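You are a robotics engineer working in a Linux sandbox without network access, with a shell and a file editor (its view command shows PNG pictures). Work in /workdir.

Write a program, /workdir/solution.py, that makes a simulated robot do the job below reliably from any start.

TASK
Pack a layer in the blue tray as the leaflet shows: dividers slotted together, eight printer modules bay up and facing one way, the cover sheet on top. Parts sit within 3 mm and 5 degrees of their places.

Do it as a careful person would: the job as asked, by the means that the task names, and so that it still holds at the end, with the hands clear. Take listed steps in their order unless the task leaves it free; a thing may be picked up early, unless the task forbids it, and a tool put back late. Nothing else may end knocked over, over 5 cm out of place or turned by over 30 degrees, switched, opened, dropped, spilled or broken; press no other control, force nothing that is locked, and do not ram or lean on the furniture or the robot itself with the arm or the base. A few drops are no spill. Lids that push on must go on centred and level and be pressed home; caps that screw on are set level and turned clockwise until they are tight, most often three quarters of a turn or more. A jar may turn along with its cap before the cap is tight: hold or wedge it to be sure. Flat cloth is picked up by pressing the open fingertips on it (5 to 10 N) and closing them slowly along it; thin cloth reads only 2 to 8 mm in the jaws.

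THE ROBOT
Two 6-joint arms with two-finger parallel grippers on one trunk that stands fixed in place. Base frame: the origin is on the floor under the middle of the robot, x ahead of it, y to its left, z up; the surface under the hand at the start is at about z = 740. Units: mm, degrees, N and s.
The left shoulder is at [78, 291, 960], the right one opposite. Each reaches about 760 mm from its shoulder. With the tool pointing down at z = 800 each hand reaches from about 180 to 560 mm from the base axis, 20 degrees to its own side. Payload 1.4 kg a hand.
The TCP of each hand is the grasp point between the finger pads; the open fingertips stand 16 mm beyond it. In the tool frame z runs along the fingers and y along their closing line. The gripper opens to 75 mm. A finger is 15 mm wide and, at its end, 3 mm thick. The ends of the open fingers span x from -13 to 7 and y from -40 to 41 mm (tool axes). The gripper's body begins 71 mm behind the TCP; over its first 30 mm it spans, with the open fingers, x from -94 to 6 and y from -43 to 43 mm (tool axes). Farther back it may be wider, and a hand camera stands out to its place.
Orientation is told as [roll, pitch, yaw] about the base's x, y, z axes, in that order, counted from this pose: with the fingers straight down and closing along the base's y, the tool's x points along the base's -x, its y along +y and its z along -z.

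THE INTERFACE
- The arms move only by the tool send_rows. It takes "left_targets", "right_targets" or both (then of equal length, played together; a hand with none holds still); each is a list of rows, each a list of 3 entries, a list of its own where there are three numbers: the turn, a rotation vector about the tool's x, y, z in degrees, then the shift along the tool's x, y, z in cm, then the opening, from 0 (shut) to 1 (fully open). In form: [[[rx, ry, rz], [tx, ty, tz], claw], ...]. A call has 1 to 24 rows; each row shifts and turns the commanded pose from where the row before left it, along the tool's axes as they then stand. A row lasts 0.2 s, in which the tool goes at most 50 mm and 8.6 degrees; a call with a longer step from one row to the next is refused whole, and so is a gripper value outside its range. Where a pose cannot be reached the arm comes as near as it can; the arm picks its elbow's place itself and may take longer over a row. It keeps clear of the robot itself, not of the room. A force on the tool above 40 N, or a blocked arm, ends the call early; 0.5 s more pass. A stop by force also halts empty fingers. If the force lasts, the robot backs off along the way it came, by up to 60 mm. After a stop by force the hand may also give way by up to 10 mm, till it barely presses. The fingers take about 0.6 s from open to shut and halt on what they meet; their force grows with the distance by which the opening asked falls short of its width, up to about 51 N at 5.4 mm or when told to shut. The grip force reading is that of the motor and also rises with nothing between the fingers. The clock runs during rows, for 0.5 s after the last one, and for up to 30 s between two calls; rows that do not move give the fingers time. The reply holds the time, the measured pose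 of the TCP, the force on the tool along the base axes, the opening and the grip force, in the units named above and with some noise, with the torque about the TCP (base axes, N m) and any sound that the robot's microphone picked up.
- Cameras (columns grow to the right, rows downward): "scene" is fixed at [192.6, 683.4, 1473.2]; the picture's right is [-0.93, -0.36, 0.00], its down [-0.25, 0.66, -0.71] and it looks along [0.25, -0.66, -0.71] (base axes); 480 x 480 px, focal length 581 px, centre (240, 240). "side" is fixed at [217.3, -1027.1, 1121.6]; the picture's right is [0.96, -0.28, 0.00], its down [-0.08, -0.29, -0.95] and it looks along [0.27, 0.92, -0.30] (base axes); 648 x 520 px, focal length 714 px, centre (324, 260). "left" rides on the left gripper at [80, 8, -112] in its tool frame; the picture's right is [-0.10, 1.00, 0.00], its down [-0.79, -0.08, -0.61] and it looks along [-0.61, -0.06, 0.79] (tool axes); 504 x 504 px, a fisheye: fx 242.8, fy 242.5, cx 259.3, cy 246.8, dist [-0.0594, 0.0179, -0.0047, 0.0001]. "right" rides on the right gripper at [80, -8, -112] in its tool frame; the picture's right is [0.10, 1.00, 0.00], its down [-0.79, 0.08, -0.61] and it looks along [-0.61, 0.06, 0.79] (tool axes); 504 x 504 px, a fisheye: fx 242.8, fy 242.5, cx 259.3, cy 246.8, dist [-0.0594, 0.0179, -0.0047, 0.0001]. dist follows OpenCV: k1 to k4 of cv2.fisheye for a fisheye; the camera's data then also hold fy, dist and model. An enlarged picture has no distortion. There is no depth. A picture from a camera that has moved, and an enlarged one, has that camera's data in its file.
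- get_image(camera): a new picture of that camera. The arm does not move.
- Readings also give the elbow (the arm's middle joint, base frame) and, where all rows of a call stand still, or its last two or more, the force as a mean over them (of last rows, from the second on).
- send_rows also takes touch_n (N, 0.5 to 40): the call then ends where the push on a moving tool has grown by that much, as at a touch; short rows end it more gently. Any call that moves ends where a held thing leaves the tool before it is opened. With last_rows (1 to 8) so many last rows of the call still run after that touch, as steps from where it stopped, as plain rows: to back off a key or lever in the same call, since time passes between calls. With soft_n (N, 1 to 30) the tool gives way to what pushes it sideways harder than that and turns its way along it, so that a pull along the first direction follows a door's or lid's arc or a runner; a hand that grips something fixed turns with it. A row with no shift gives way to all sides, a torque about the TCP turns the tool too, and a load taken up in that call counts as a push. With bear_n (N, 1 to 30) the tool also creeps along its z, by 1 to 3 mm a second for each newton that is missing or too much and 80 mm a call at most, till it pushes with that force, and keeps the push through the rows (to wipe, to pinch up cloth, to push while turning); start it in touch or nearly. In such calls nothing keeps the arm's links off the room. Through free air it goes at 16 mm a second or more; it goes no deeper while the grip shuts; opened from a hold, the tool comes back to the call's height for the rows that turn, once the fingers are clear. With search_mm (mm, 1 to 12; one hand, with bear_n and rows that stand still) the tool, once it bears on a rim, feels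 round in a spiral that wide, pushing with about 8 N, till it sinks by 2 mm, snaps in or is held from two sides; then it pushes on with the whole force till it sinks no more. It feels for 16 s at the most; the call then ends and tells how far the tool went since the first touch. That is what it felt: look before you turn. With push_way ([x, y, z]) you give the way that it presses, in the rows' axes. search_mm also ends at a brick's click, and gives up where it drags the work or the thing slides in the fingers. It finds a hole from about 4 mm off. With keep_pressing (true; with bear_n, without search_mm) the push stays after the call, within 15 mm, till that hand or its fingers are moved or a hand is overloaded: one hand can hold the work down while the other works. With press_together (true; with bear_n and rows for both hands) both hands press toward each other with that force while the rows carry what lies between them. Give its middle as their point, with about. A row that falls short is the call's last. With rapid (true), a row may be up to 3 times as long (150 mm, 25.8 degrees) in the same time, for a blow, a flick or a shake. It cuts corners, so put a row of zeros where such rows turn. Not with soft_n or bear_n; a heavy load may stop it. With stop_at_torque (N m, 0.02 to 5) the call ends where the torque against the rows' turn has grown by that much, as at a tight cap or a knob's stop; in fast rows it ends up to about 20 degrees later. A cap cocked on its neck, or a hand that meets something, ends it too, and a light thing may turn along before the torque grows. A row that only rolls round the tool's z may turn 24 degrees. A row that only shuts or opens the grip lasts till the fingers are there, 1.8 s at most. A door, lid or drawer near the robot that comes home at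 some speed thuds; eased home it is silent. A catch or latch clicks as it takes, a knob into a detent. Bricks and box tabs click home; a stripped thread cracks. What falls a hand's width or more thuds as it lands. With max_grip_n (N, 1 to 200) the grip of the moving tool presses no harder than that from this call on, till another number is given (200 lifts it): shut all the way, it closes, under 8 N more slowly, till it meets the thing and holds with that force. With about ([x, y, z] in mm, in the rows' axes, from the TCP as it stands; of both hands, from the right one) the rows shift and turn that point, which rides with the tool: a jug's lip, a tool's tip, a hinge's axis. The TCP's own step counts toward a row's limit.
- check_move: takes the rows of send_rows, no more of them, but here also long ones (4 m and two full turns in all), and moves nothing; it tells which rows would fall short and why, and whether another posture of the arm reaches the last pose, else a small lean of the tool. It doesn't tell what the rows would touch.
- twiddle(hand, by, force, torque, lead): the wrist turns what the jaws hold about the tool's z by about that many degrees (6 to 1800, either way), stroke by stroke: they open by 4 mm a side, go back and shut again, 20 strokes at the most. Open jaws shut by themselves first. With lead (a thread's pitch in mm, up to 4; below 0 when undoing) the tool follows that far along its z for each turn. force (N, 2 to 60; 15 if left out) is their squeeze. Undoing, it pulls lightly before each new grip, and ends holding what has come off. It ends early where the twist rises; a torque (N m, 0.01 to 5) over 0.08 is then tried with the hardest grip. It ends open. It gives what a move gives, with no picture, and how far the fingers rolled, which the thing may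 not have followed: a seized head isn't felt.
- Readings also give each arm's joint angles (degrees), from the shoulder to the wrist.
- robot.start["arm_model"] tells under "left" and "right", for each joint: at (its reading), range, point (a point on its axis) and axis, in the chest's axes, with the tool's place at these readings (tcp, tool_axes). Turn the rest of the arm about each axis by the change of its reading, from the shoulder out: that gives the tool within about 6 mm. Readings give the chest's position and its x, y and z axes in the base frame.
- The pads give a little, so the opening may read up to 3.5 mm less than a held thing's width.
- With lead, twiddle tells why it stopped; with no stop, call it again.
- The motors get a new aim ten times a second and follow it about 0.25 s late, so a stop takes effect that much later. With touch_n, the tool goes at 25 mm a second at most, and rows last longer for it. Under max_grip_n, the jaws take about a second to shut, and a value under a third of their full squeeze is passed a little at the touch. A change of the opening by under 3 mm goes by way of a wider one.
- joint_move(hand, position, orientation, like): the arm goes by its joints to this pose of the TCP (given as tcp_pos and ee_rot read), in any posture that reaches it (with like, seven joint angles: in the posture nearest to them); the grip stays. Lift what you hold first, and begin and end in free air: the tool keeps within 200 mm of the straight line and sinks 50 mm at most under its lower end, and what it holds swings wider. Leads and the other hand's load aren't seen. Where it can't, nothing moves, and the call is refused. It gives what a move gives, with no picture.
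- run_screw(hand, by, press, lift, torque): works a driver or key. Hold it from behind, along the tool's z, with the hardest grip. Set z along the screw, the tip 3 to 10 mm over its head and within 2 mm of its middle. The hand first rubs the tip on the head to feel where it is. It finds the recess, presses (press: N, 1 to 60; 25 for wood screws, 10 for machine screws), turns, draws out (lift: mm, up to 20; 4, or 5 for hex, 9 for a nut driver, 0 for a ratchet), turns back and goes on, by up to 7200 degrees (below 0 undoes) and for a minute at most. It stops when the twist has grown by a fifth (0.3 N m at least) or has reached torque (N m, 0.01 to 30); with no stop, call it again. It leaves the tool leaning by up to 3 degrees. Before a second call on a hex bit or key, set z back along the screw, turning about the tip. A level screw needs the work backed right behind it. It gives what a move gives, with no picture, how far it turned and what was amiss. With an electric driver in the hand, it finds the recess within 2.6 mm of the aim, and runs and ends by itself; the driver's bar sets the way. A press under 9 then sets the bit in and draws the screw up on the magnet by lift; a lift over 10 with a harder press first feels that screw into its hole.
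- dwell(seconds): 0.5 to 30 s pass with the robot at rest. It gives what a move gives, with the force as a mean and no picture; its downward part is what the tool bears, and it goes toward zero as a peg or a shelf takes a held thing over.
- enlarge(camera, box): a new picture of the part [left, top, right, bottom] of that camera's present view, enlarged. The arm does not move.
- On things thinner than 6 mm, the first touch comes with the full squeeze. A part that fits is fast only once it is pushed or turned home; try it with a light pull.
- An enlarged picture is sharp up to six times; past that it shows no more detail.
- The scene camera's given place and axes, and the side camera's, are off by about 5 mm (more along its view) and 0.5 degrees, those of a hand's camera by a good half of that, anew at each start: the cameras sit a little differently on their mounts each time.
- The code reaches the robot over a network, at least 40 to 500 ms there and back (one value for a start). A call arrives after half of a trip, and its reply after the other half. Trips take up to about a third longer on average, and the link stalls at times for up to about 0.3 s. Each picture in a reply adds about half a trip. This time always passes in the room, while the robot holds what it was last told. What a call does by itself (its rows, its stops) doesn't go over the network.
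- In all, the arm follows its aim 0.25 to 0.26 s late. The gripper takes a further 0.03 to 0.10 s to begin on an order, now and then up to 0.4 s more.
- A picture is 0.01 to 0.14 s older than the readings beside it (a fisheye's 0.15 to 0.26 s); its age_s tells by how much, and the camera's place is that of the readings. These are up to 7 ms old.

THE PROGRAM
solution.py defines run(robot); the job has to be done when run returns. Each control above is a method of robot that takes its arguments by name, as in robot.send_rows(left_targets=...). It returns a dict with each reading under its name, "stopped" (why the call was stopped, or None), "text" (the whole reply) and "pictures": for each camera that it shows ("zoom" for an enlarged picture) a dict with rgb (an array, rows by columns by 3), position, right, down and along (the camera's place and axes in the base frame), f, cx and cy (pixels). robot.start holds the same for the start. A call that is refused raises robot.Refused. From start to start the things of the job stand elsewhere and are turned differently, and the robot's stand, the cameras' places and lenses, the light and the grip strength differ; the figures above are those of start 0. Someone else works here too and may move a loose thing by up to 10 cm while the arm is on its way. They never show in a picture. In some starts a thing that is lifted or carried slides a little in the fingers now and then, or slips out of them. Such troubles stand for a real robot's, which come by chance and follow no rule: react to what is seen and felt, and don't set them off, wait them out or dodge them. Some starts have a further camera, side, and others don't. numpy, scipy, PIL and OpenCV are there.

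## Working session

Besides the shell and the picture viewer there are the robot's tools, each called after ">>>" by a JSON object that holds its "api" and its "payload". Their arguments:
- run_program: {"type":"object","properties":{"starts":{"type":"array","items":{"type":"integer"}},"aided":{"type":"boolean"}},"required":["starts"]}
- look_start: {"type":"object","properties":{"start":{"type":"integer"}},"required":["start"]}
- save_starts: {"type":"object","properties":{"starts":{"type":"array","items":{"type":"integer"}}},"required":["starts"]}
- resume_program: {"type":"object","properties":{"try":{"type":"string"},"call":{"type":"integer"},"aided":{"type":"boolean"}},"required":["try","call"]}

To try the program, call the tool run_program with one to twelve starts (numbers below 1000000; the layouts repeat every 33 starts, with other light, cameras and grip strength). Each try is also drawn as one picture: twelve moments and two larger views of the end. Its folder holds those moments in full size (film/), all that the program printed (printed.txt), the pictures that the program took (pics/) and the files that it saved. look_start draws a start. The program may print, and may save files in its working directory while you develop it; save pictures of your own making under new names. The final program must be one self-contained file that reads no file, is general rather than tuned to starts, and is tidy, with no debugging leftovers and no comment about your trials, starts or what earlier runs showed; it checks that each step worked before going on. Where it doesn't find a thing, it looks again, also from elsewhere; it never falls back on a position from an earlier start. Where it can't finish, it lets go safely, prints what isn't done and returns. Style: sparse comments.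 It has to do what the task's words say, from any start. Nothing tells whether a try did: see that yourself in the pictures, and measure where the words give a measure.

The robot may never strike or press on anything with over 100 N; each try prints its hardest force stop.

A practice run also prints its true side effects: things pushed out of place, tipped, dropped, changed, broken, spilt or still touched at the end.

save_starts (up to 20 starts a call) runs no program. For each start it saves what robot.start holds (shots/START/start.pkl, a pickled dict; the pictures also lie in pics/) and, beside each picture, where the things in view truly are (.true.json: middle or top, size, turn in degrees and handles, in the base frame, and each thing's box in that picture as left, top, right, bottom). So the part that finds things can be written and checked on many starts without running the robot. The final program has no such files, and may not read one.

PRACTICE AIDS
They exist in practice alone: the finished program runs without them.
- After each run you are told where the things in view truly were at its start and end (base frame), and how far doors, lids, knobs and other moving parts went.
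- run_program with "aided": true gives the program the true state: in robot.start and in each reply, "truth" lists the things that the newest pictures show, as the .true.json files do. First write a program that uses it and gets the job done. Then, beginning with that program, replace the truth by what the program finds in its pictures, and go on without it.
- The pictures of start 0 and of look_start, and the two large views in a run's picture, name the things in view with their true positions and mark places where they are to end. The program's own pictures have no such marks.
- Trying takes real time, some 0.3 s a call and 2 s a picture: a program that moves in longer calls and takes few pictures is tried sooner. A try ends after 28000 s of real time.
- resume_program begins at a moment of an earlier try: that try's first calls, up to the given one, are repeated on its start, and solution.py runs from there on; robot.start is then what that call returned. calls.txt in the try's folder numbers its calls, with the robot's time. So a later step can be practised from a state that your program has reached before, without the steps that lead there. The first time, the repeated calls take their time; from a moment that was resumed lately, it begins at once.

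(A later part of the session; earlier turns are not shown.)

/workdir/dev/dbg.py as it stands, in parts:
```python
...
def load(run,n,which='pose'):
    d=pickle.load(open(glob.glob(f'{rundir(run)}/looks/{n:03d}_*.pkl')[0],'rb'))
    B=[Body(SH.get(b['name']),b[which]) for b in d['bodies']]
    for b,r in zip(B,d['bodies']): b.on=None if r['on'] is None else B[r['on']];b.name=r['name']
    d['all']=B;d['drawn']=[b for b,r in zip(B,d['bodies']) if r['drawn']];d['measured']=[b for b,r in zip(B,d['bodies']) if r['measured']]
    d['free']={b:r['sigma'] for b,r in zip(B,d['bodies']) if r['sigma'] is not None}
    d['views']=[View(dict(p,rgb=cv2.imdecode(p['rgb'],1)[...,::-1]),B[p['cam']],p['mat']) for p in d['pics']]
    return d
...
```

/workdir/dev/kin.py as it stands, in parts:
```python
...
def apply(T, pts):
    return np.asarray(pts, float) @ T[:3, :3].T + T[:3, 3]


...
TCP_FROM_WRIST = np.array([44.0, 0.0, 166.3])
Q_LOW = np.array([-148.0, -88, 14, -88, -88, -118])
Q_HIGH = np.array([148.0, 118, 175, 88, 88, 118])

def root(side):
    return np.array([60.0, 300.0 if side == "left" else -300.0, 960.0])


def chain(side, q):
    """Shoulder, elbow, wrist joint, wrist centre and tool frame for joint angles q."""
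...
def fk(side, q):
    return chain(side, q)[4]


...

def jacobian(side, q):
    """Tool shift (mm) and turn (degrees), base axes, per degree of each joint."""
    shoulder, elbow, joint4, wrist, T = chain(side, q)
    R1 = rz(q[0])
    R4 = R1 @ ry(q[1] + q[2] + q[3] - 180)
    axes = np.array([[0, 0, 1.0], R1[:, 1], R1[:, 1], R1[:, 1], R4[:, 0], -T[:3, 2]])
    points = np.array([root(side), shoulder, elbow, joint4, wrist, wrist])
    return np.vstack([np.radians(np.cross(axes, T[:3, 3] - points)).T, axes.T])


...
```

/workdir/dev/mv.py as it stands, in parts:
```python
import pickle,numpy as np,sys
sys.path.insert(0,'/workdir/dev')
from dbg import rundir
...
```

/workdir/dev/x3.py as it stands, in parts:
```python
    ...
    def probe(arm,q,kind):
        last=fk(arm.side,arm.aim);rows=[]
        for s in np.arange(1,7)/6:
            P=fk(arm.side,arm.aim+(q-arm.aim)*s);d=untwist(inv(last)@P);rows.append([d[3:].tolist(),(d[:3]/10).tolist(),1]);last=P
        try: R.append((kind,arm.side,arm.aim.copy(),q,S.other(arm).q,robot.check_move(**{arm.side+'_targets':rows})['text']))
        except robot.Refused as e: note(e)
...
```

```bash
cd /workdir; cat > dev/t.py <<'E'
import sys;sys.path.insert(0,'/workdir/dev')
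import pickle,re,collections
from arm import *
R=pickle.load(open('runs/013_start3/probe.pkl','rb'))
c=collections.Counter(re.sub(r'[-\d.]+','#',r[5])[:200] for r in R if r[0]=='own')
for k,v in c.most_common(12): print(v,k)
print([r[5] for r in R if r[0]=='own' and 'short' in r[5]][:3])
E
python dev/t.py; python - <<'E'
import pickle
s=pickle.load(open('/workdir/shots/0/start.pkl','rb'))
print(s.keys()); print(s['arm_model']['right'])
E
```

```text
159 every row is in reach
40 right hand would fall short: row #, # (row #: the arm would meet the robot's body; short by # mm and # degrees; no clear posture reaches the last pose from here)
24 right hand would fall short: row # (row #: the arm would meet the robot's body; short by # mm and # degrees; no clear posture reaches the last pose from here; it does with the tool turned by [#, #, #]
18 right hand would fall short: row #, #, # (row #: the arm would meet the robot's body; short by # mm and # degrees; no clear posture reaches the last pose from here)
10 right hand would fall short: row # (row #: the arm would meet the robot's body; short by # mm and # degrees; no clear posture reaches the last pose from here)
5 right hand would fall short: row #, # (row #: the arm would meet the robot's body; short by # mm and # degrees; no clear posture reaches the last pose from here; it does with the tool turned by [#, #,
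3 right hand would fall short: row #, #, #, # (row #: the arm would meet the robot's body; short by # mm and # degrees; no clear posture reaches the last pose from here)
1 right hand would fall short: row # (row #: the arm would meet the robot's body; short by # mm and # degrees; another posture of the arm reaches the last pose)
["right hand would fall short: row 6 (row 6: the arm would meet the robot's body; short by 25.0 mm and 7.0 degrees; no clear posture reaches the last pose from here; it does with the tool turned by [-12.0, 22.0, 17.0] degrees about the base axes)", "right hand would fall short: row 4, 5, 6 (row 4: the arm would meet the robot's body; short by 43.0 mm and 18.0 degrees; no clear posture reaches the last pose from here)", "right hand would fall short: row 6 (row 6: the arm would meet the robot's body; short by 29.0 mm and 3.0 degrees; no clear posture reaches the last pose from here; it does with the tool turned by [5.0, 14.0, -1.0] degrees about the base axes)"]
dict_keys(['stopped', 'text', 'clock', 'left_tcp_pos', 'left_ee_rot', 'left_force', 'left_wrist_torque', 'left_width', 'left_grasp_force', 'left_joint angles', 'left_elbow', 'right_tcp_pos', 'right_ee_rot', 'right_force', 'right_wrist_torque', 'right_width', 'right_grasp_force', 'right_joint angles', 'right_elbow', 'chest position', 'chest axes', 'pictures', 'arm_model'])
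{'at': [29.2, 12.48, 0.0, 91.09, 75.74, 89.42, 29.07], 'range': [[-148.0, 173.0], [-88.0, 118.0], [0.0, 0.0], [2.0, 175.0], [-88.0, 88.0], [2.0, 178.0], [-118.0, 118.0]], 'point': [[60.0, -300.0, -40.9], [77.4, -290.2, 0.0], [77.4, -290.2, 0.0], [127.3, -262.4, 257.8], [347.5, -139.3, 258.6], [382.7, -119.6, 185.0], [348.4, -138.4, 149.3]], 'axis': [[0.0, 0.0, 1.0], [-0.4878, 0.8729, 0.0], [0.0, 0.0, 0.0], [-0.4878, 0.8729, 0.0], [-0.4878, 0.8729, 0.0], [-0.8729, -0.4878, -0.0119], [0.0054, 0.0147, -0.9999]], 'slides': [False, False, False, False, False, False, False], 'tcp': [305.1, -136.6, 18.0], 'tool_axes': [[-1.0, -0.0023, -0.0055], [-0.0024, 0.9999, 0.0146], [0.0054, 0.0147, -0.9999]]}
```

View /workdir/runs/011_start5/film.png

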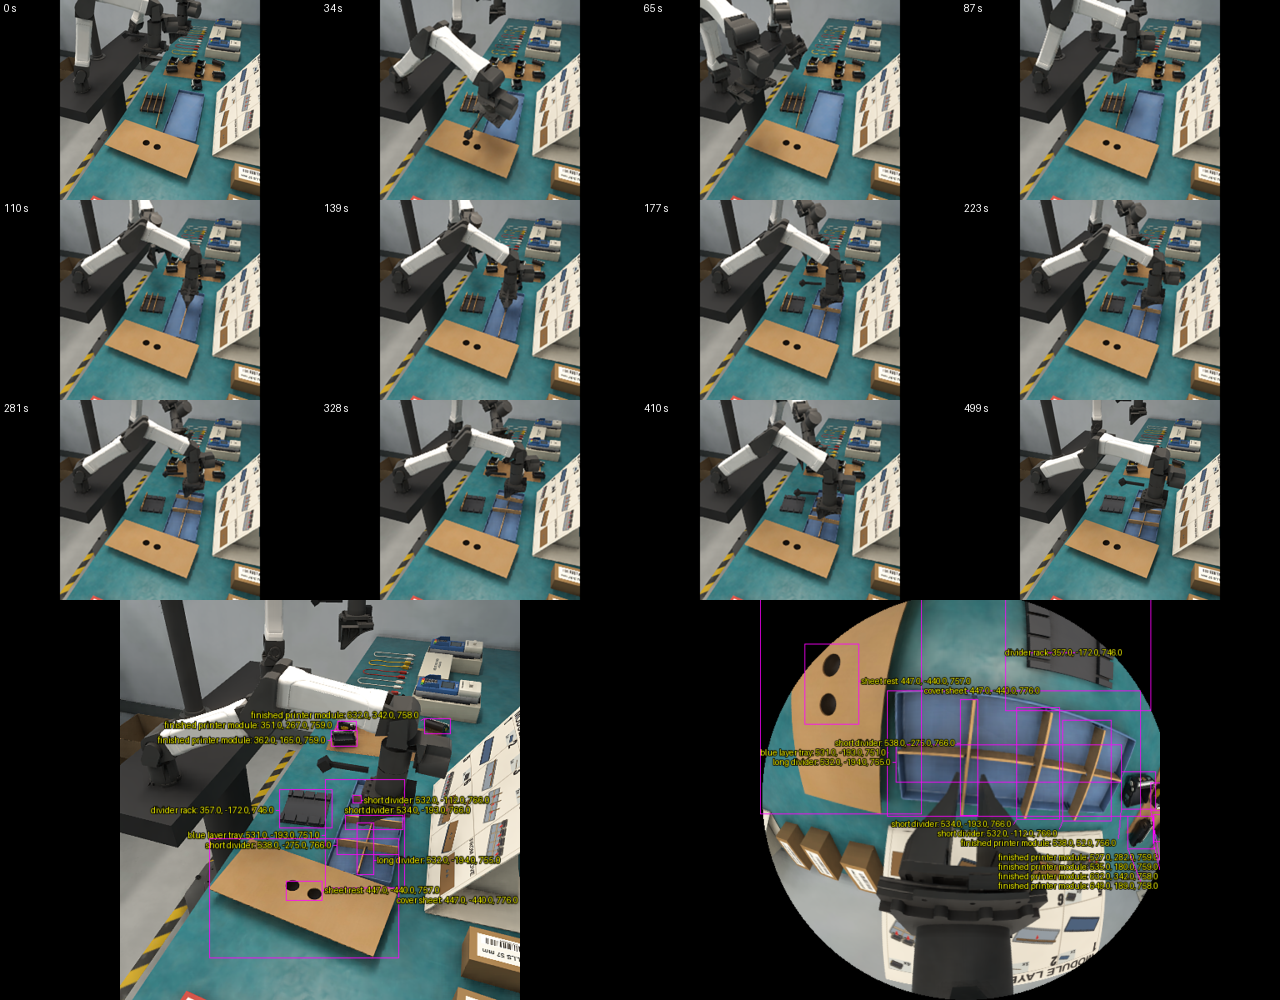

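```bash
cd /workdir; cat > dev/t.py <<'E'
import sys;sys.path.insert(0,'/workdir/dev')
import pickle,re,collections
from arm import *
from scipy.optimize import differential_evolution
R=[r for r in pickle.load(open('runs/013_start3/probe.pkl','rb')) if r[0]=='own']
Q=[];Y=[]
for r in R:
    rows=[]
    if 'short' in r[5]: rows=[int(x) for x in re.findall(r'\d+',r[5].split('(')[0])]
    for k in range(1,7):
        if k>=4 or k in rows:
            Q.append(r[2]+(r[3]-r[2])*k/6);Y.append(k in rows)
        if k in rows: break
Y=np.array(Y);print(len(Y),Y.sum())
F=np.array([fk('right',q) for q in Q])
# spheres in tool frame
pts=np.array([[0,0,8],[-15,0,-35],[-44,0,-90],[-44,0,-166],[86,0,-120]],float)
P=np.einsum('nij,kj->nki',F[:,:3,:3],pts)+F[:,None,:3,3]
J4=np.array([chain('right',q)[2] for q in Q])
P=np.concatenate([P,J4[:,None]],1)
def clear(p):
    xb,zb,rc,zc=p[:4];rad=p[4:]
    d1=np.hypot(np.maximum(P[...,0]-xb,0),np.maximum(P[...,2]-zb,0))
    d2=np.hypot(np.maximum(np.hypot(P[...,0]-60,P[...,1]+300)-rc,0),np.maximum(P[...,2]-zc,0))
    return (np.minimum(d1,d2)-rad).min(1)
def cost(p):
    c=clear(p);s=np.where(Y,-c,c);return np.log1p(np.exp(-s/3)).sum()
res=differential_evolution(cost,[(80,220),(700,950),(30,150),(800,1100)]+[(0,120)]*6,seed=1,maxiter=300,popsize=25,tol=1e-4)
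print(res.x,res.fun);c=clear(res.x);print('bad with clearance>0',np.sort(c[Y])[-12:],'good with <0',np.sort(c[~Y])[:12])
E
time python dev/t.py
```

```text
693 101
[204.15 887.62 104.93 991.09   0.     2.97   2.95  28.02   0.    36.83] 161.5277437808285
bad with clearance>0 [ 0.    0.    0.    0.    0.    0.    0.28  1.68  4.09  6.51 56.52 56.67] good with <0 [-2.97 -2.97 -2.97 -2.97 -2.97 -2.97 -2.97 -2.97 -2.97 -2.97 -2.97 -2.97]
real	0m18.603s
user	0m18.512s
sys	0m0.170s
```

```bash
cd /workdir; python - <<'E'
s=open('dev/t.py').read()
s=s[:s.index('def clear')]+'''
def sd(a,b): return np.hypot(np.maximum(a,0),np.maximum(b,0))+np.minimum(np.maximum(a,b),0)
def clear(p):
    xb,zb,rc,zc=p[:4];rad=p[4:]
    d1=sd(P[...,0]-xb,P[...,2]-zb)
    d2=sd(np.hypot(P[...,0]-60,P[...,1]+300)-rc,P[...,2]-zc)
    return (np.minimum(d1,d2)-rad).min(1)
def cost(p):
    c=clear(p);s=np.where(Y,-c,c);return np.log1p(np.exp(-np.clip(s,-15,99)/2)).sum()
for seed in (1,2):
  res=differential_evolution(cost,[(60,220),(700,950),(20,150),(800,1100)]+[(0,120)]*6,seed=seed,maxiter=400,popsize=25,tol=1e-4)
  print(res.x,res.fun);c=clear(res.x);print('bad with clearance>0',np.sort(c[Y])[-12:],'good with <0',np.sort(c[~Y])[:12])
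for i in np.nonzero(Y&(c>8))[0]: print(np.round(Q[i]),P[i].round(),c[i])
'''
open('dev/t.py','w').write(s)
E
time python dev/t.py
```

```text
693 101
[ 166.42  853.69   56.57 1027.63    0.     41.25   63.37   83.23    9.91   80.68] 228.07526614092293
bad with clearance>0 [ 2.36  3.1   3.76  5.83  5.95  7.9   8.04  9.33  9.73 10.86 69.63 90.31] good with <0 [-96.27 -93.   -73.51 -57.93 -55.81 -53.36 -50.48 -46.68 -45.98 -45.8  -33.6  -33.28]
[ 166.37  853.62   56.67 1027.05    0.     41.3    63.41   83.3     9.96   80.59] 228.07634440132102
bad with clearance>0 [ 2.38  2.95  3.78  5.83  5.96  7.92  8.07  9.35  9.76 10.89 69.76 90.32] good with <0 [-96.25 -92.99 -73.51 -57.91 -55.79 -53.36 -50.48 -46.64 -45.94 -45.78 -33.56 -33.25]
[107.  -0. 116.  49. -43. -81.] [[  52.   29.  944.]
 [  37.   15.  985.]
 [  24.    1. 1044.]
 [ -21.  -27. 1099.]
 [ -85.  -35.  977.]
 [ -16.  -45. 1170.]] 90.32480557639278
[ 53.  12. 122.  51.   1.   3.] [[ 195. -119.  846.]
 [ 206. -104.  887.]
 [ 226.  -77.  940.]
 [ 231.  -72. 1015.]
 [ 155. -182.  981.]
 [ 235.  -66. 1089.]] 10.891912962227849
[ 43.  14. 142.  27. -11.   5.] [[ 217. -201.  776.]
 [ 223. -183.  817.]
 [ 238. -152.  869.]
 [ 231. -139.  943.]
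 [ 149. -244.  908.]
 [ 234. -136. 1018.]] 9.346426430246815
[110. -15. 128.  73. -43. -83.] [[  83. -111.  944.]
 [  63. -112.  985.]
 [  45. -108. 1045.]
 [  -5. -120. 1100.]
 [ -55. -169.  981.]
 [  -8. -113. 1174.]] 69.75624434222014
[ 62.   9. 125.  46.  -9.  12.] [[ 204. -110.  848.]
 [ 202.  -92.  890.]
 [ 203.  -60.  943.]
 [ 192.  -53. 1018.]
 [ 163. -182.  978.]
 [ 192.  -53. 1092.]] 9.762024871679785
[ 65.  10. 124.  41.  -2.  45.] [[ 210.  -66.  844.]
 [ 202.  -54.  888.]
 [ 188.  -30.  943.]
 [ 183.  -35. 1019.]
 [ 230. -154.  969.]
 [ 180.  -41. 1093.]] 8.066016890561464
real	1m4.030s
user	1m4.224s
sys	0m0.116s
```

```bash
cd /workdir; python - <<'E'
s=open('dev/t.py').read()
s=s[:s.index('def sd')]+'''
def sd(*a):
    a=np.array(a);return np.linalg.norm(np.maximum(a,0),axis=0)+np.minimum(a.max(0),0)
def clear(p):
    xb,zb,rc,zc,yb=p[:5];rad=p[5:]
    d1=sd(P[...,0]-xb,P[...,2]-zb,np.abs(P[...,1])-yb)
    d2=sd(np.hypot(P[...,0]-60,P[...,1]+300)-rc,P[...,2]-zc)
    return (np.minimum(d1,d2)-rad).min(1)
def cost(p):
    c=clear(p);s=np.where(Y,-c,c);return np.log1p(np.exp(-np.clip(s,-15,99)/2)).sum()
for seed in (1,):
  res=differential_evolution(cost,[(60,220),(700,950),(20,150),(800,1100),(200,600)]+[(0,120)]*6,seed=seed,maxiter=400,popsize=20,tol=1e-3)
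  print(res.x,res.fun);c=clear(res.x);print('bad with clearance>0',np.sort(c[Y])[-12:],'good with <0',np.sort(c[~Y])[:12])
for i in np.nonzero(Y&(c>8)|~Y&(c<-15))[0][:10]: print(Y[i],np.round(Q[i]),P[i].round().tolist(),c[i])
'''
open('dev/t.py','w').write(s)
E
time python dev/t.py
```

```text
693 101
[149.26 851.86  44.11 983.16 408.96  34.62  62.23  86.33  98.74  25.95  19.55] 66.20495995428851
bad with clearance>0 [-0.65 -0.48  1.61  2.05  2.87  3.09  3.54  3.98  4.84  6.95 57.67 57.82] good with <0 [-18.81 -10.25 -10.04  -8.49  -3.43  -1.97  -1.45  -1.26  -0.91   0.28   0.36   0.48]
True [107.  -0. 116.  49. -43. -81.] [[52.0, 29.0, 944.0], [37.0, 15.0, 985.0], [24.0, 1.0, 1044.0], [-21.0, -27.0, 1099.0], [-85.0, -35.0, 977.0], [-16.0, -45.0, 1170.0]] 57.81683352943374
False [ 68.   3. 135.  30. -21. -69.] [[188.0, -49.0, 832.0], [184.0, -52.0, 877.0], [189.0, -57.0, 939.0], [158.0, -61.0, 1009.0], [58.0, -50.0, 915.0], [152.0, -75.0, 1081.0]] -18.813472321795444
True [110. -15. 128.  73. -43. -83.] [[83.0, -111.0, 944.0], [63.0, -112.0, 985.0], [45.0, -108.0, 1045.0], [-5.0, -120.0, 1100.0], [-55.0, -169.0, 981.0], [-8.0, -113.0, 1174.0]] 57.670906191523684
real	0m22.852s
user	0m22.658s
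sys	0m0.235s
```

```bash
cd /workdir; rm -rf dev_old; cp -r dev dev_old; python - <<'E'
import re
s=open('dev/kin.py').read()
s=s.replace('''def jacobian(side, q):''','''HAND_BALLS = np.array([(0, 0, 8, 35), (-15, 0, -35, 62), (-44, 0, -90, 86), (-44, 0, -166, 99), (86, 0, -120, 26)], float)


def stand_gap(side, T):
    """How far a hand stays outside the zone round the robot's stand in which it would be held back."""
    x, y, z = apply(T, HAND_BALLS[:, :3]).T
    plate = np.array([x - 150, np.abs(y) - 410, z - 852])
    column = np.array([np.hypot(x - root(side)[0], y - root(side)[1]) - 45, z - 985])
    mast = np.array([np.hypot(x, y) - 70])
    gaps = [np.linalg.norm(np.maximum(d, 0), axis=0) + np.minimum(d.max(0), 0) for d in (plate, column, mast)]
    return float((np.min(gaps, 0) - HAND_BALLS[:, 3]).min())


def skeleton(side, q):
    shoulder, elbow, joint4, wrist, T = chain(side, q)
    links = [np.linspace(a, b, 5)[1:] for a, b in ((shoulder, elbow), (elbow, joint4))]
    return np.vstack(links + [apply(T, HAND_BALLS[:, :3])])


def apart(a, b):
    return float(np.linalg.norm(a[:, None] - b, axis=2).min())


def jacobian(side, q):''')
s=s.replace('Q_LOW = np.array([-148.0, -88, 14, -88, -88, -118])','Q_LOW = np.array([-110.0, -25, 14, -88, -88, -118])').replace('Q_HIGH = np.array([148.0,','Q_HIGH = np.array([110.0,')
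open('dev/kin.py','w').write(s)
E
cat > dev/t.py <<'E'
import sys;sys.path.insert(0,'/workdir/dev')
import pickle,re,collections
from arm import *
R=[r for r in pickle.load(open('runs/013_start3/probe.pkl','rb')) if r[0]=='other']
D=[]
for r in R:
    rows=[]
    if 'short' in r[5]: rows=[int(x) for x in re.findall(r'\d+',r[5].split('(')[0])]
    for k in range(1,7):
        q=r[2]+(r[3]-r[2])*k/6
        D.append((apart(skeleton('left',q),skeleton('right',r[4])),k in rows,stand_gap('left',fk('left',q))))
        if k in rows: break
D=np.array(D);D=D[D[:,2]>8];print(np.sort(D[D[:,1]>0,0])[-12:],np.sort(D[D[:,1]==0,0])[:12])
E
python dev/t.py; sed -n 1,200p runs/011_start5/log.txt | cut -c1-200 | sed -n 95,170p
```

```text
[105.61 106.01 107.16 111.57 114.33 119.73 120.66 121.86 134.22 134.53 140.2  149.86] [ 81.94  85.71  89.66  92.03  93.07  94.16  97.27  99.94 101.44 101.89 108.41 109.41]
      PALM [0. 0. 0.]/0 moved [ 0.09  0.19 -0.07 -0.08  0.07  0.  ] sd [1.34 1.31 0.24 0.36 0.12 0.28] 
      LONG [0.96 0.89 1.  ]/478 moved [ 0.45  0.03  0.18  0.18  0.01 -0.07] sd [1.26 0.11 0.27 0.31 0.15 0.09] 
      PALM [0. 0. 0.]/0 moved [ 0.07  0.6   0.24  0.   -0.05  0.01] sd [1.14 1.94 1.45 0.26 0.16 0.2 ]
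[78 126] tilted [-0.24 -0.05 18.35  1.3  -2.59 -0.29]
[78 126]    steer [-1.16  1.24 -2.58 -0.65 -0.02  1.05]
[79 128]       nudge [ 0.    0.23  0.    0.   -0.16  0.16] miss [-1.16  1.24 -2.58 -0.65 -0.02  1.05] -> [-0.06 -1.87  0.1  -0.83 -0.38  0.79]
[80 130]       nudge [ 0.    0.    0.   -0.3  -0.08  0.24] miss [-0.06 -1.87  0.1  -0.83 -0.38  0.79] -> [-0.16  0.32  0.52 -0.71 -0.36  0.78]
[81 130] look 26 steer 
      TRAY [0. 1. 1.]/126 moved [ 0.   -0.75 -0.   -0.    0.   -0.03] sd [3.   1.39 0.   0.   0.   0.3 ] 
      PALM [0. 0. 0.]/0 moved [-0.01 -0.19 -0.15  0.01  0.05 -0.  ] sd [1.49 1.34 0.26 0.4  0.12 0.29] 
      LONG [0.03 0.81 0.24]/139 moved [ 0.    0.02  0.    0.01 -0.   -0.03] sd [0.1  0.11 0.1  0.23 0.1  0.08]
[81 130]    steer [-0.12  2.17  0.5  -0.71 -0.46  0.78]
[82 132]       nudge [0.   0.   0.   0.   0.   0.41] miss [-0.12  2.17  0.5  -0.71 -0.46  0.78] -> [ 1.37 -1.04  1.4  -0.83 -0.52  0.12]
[83 133]       nudge [ 0.   -0.18  0.    0.    0.16  0.  ] miss [ 1.37 -1.04  1.4  -0.83 -0.52  0.12] -> [ 1.07 -1.89  1.53 -0.83 -0.12  0.19]
[84 134]       nudge [ 0.   -0.27  0.    0.    0.    0.  ] miss [ 1.07 -1.89  1.53 -0.83 -0.12  0.19] -> [ 0.83 -0.84  2.08 -0.76 -0.09  0.22]
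[85 136]       nudge [ 0.   -0.27  0.    0.    0.    0.15] miss [ 0.83 -0.84  2.08 -0.76 -0.09  0.22] -> [ 0.87 -2.12  1.68 -0.77 -0.08 -0.59]
[86 137]       nudge [ 0.   -0.24  0.    0.    0.   -0.16] miss [ 0.87 -2.12  1.68 -0.77 -0.08 -0.59] -> [ 0.97 -1.35  0.08 -0.68 -0.18 -0.27]
[87 139]       nudge [ 0.    0.    0.    0.    0.13 -0.27] miss [ 0.97 -1.35  0.08 -0.68 -0.18 -0.27] -> [ 0.58 -1.35  0.29 -0.73 -0.06  0.14]
[88 139] look 27 steer 
      TRAY [0.06 1.   1.  ]/127 moved [ 0.42 -0.12 -0.   -0.   -0.    0.04] sd [2.45 1.39 0.   0.   0.   0.3 ] 
      PALM [0. 0. 0.]/0 moved [-0.11 -0.03 -0.09  0.02 -0.08  0.  ] sd [1.43 1.34 0.26 0.39 0.12 0.29] 
      LONG [0.03 0.84 0.22]/139 moved [-0.   -0.02 -0.    0.08 -0.    0.08] sd [0.1  0.11 0.1  0.22 0.1  0.08]
[88 139]    steer [-0.35 -1.25  0.01 -0.76  0.12  0.01]
[89 141]       nudge [ 1.02  0.    0.    0.   -2.79 -1.34] miss [-1.48 -2.73 -4.88 -0.51  1.77 -0.07] -> [ 0.18  0.3  -1.15 -0.29  0.13  0.32]
[91 141] look 28 level 
      TRAY [0.96 0.99 0.98]/345 moved [ 0.47  0.44  0.   -0.    0.   -0.04] sd [1.67 1.35 0.   0.   0.   0.28] 
      PALM [0. 0. 0.]/0 moved [-0.15  0.08  0.28  0.    0.2   0.01] sd [1.35 1.31 0.2  0.36 0.12 0.28] 
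      LONG [0.99 0.94 0.99]/474 moved [ 0.02  0.02 -0.09 -0.    0.01  0.05] sd [1.35 0.11 0.26 0.29 0.15 0.08] 
      PALM [0. 0. 0.]/0 moved [-0.44 -0.91 -0.16 -0.05  0.02 -0.  ] sd [1.15 1.96 1.46 0.26 0.17 0.2 ]
[91 141] level [-0.34  0.71 16.02  0.85  0.02 -0.08]
[94 143] look 29 down 
      TRAY [0.96 1.   0.99]/339 moved [ 0.23  0.19 -0.    0.   -0.   -0.04] sd [1.86 1.34 0.   0.   0.   0.29] 
      PALM [0. 0. 0.]/0 moved [-0.07  0.02 -0.25 -0.02 -0.   -0.  ] sd [1.37 1.31 0.19 0.38 0.12 0.28] 
      LONG [1.   0.95 1.  ]/459 moved [-0.11  0.2   0.05  1.44 -0.01 -0.1 ] sd [1.7  0.11 0.25 0.29 0.15 0.08] 
      PALM [0. 0. 0.]/0 moved [-1.22 -0.23 -1.26  0.06  0.21 -0.1 ] sd [1.18 2.01 1.55 0.26 0.16 0.2 ]
[94 143] down [-0.13  0.24  2.    1.57  0.02 -0.15] [4.5, 1.3, 1.8]
[98 147] look 30 left 
      TRAY [0.94 0.99 0.98]/356 moved [-0.29  0.17  0.    0.    0.   -0.04] sd [1.66 1.35 0.   0.   0.   0.29] 
      PALM [0. 0. 0.]/0 moved [ 0.11  0.1   0.4  -0.05  0.04 -0.01] sd [1.34 1.31 0.23 0.32 0.14 0.28] 
      LONG [0.94 0.96 1.  ]/747 moved [ 0.   -0.48  0.67 -0.97 -0.03  0.08] sd [0.51 0.19 0.19 0.38 0.1  0.08] 
      PALM [0. 0. 0.]/0 moved [ 0.59  0.71  0.92 -0.   -0.14  0.08] sd [1.12 1.94 1.46 0.26 0.15 0.2 ]
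[98 147] left [-0.11 -0.28  1.75  0.53 -0.01 -0.08] [ 1. -0. 15.]/0/0
[99 152] divider plan (25.0, -20, 5, 180, 180)
[103 157] look 31 strip 
      SHORT [1.   0.99 0.62]/168 moved [ 1.    1.75  0.   -0.    0.   -0.01] sd [1.63 1.5  0.   0.   0.   0.32] 
      PALM [0. 0. 0.]/0 moved [ 0.1  -0.16  0.26 -0.21 -0.01  0.01] sd [1.44 1.44 1.42 0.32 0.38 0.29]
[106 160] look 32 strip 
      SHORT [1.   0.98 0.81]/163 moved [ 0.69  0.42  0.   -0.    0.   -0.01] sd [1.26 1.21 0.   0.   0.   0.29] 
      PALM [0. 0. 0.]/0 moved [ 0.4  -0.23  0.11 -0.06 -0.02  0.01] sd [1.21 1.2  1.28 0.31 0.38 0.28]
[108 163] gripped 1.9 [ 0.67 -0.03 -0.08 -0.1   0.12  0.21]
[113 175] look 33 over 
      TRAY [1.   0.94 0.99]/218 moved [-3.43  0.15  0.   -0.   -0.    0.44] sd [1.57 1.47 0.   0.   0.   0.31] 
      PALM [0. 0. 0.]/0 moved [ 0.01 -0.21  0.09 -0.   -0.23  0.01] sd [1.45 1.46 0.26 0.14 0.17 0.3 ] 
      SHORT [0.9  1.   0.17]/53 moved [ 0.    0.01 -0.    0.1  -0.    0.05] sd [0.1  0.16 0.1  0.26 0.1  0.16]
[114 175] look 34 watcher 
      TRAY [0.99 1.   0.98]/207 moved [ 0.  0. -0. -0. -0. -0.] sd [0. 0. 0. 0. 0. 0.] 
      PALM [0. 0. 0.]/0 moved [ 1.32 -5.14 -3.55 -0.13  0.39  0.04] sd [1.73 1.07 1.2  0.24 0.35 0.27]
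[116 175] look 35 over 
      TRAY [0.95 0.97 0.99]/426 moved [-0.11 -0.05  0.    0.   -0.    0.01] sd [1.38 1.32 0.   0.   0.   0.29] 
      PALM [0. 0. 0.]/0 moved [ 0.06  0.1   0.06  0.01 -0.02  0.  ] sd [1.31 1.32 0.25 0.13 0.16 0.28] 
      SHORT [0.95 1.   0.98]/192 moved [ 0.29  0.06 -0.4   0.32  0.29  0.02] sd [0.36 0.18 0.47 0.44 0.34 0.19] 
      PALM [0. 0. 0.]/0 moved [-1.5  -0.03  1.85  0.03  0.22 -0.13] sd [1.37 1.74 1.16 0.25 0.2  0.25]
[116 175]    steer [-2.4   5.09 -8.99 -0.17  0.06 -0.01]
[118 178]       nudge [ 0.    0.    0.    0.   -0.1  -0.14] miss [ 1.47 -0.53 -0.11  0.14  0.23 -0.46] -> [2.06 0.27 0.81 0.19 0.12 0.54]
[119 180]       nudge [ 0.    0.    0.   -0.3   0.    0.18] miss [2.06 0.27 0.81 0.19 0.12 0.54] -> [-0.56 -0.54  0.89  0.15  0.6   0.07]
[120 180] look 36 steer 
      TRAY [0.98 0.93 0.99]/215 moved [ 1.03 -0.07 -0.    0.    0.   -0.29] sd [1.43 1.35 0.   0.   0.   0.3 ] 
      PALM [0. 0. 0.]/0 moved [-0.03  0.26 -0.23 -0.01  0.01 -0.03] sd [1.34 1.35 0.25 0.14 0.16 0.29] 
      SHORT [0.86 1.   0.18]/59 moved [-0.    0.05 -0.   -0.01 -0.    0.02] sd [0.1  0.15 0.1  0.25 0.1  0.15]
[120 180]    steer [-0.68 -3.9   0.66  0.15  0.59 -1.07]
[121 181]       nudge [ 0.    0.    0.    0.   -0.48 -0.26] miss [-0.68 -3.9   0.66  0.15  0.59 -1.07] -> [0.02 0.46 0.93 0.4  0.5  0.13]
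[122 181] look 37 steer 
      TRAY [0.98 0.94 0.99]/215 moved [ 0.17 -0.48 -0.   -0.   -0.    0.28] sd [1.43 1.35 0.   0.   0.   0.3 ] 
      PALM [0. 0. 0.]/0 moved [-0.14  0.04 -0.26 -0.   -0.08  0.03] sd [1.34 1.35 0.25 0.13 0.16 0.29] 
      SHORT [0.86 1.   0.17]/59 moved [-0.    0.04 -0.    0.03 -0.    0.02] sd [0.1  0.15 0.1  0.25 0.1  0.15]
[122 181]    steer [-0.88 -0.17  0.63  0.38  0.6   1.09]
```

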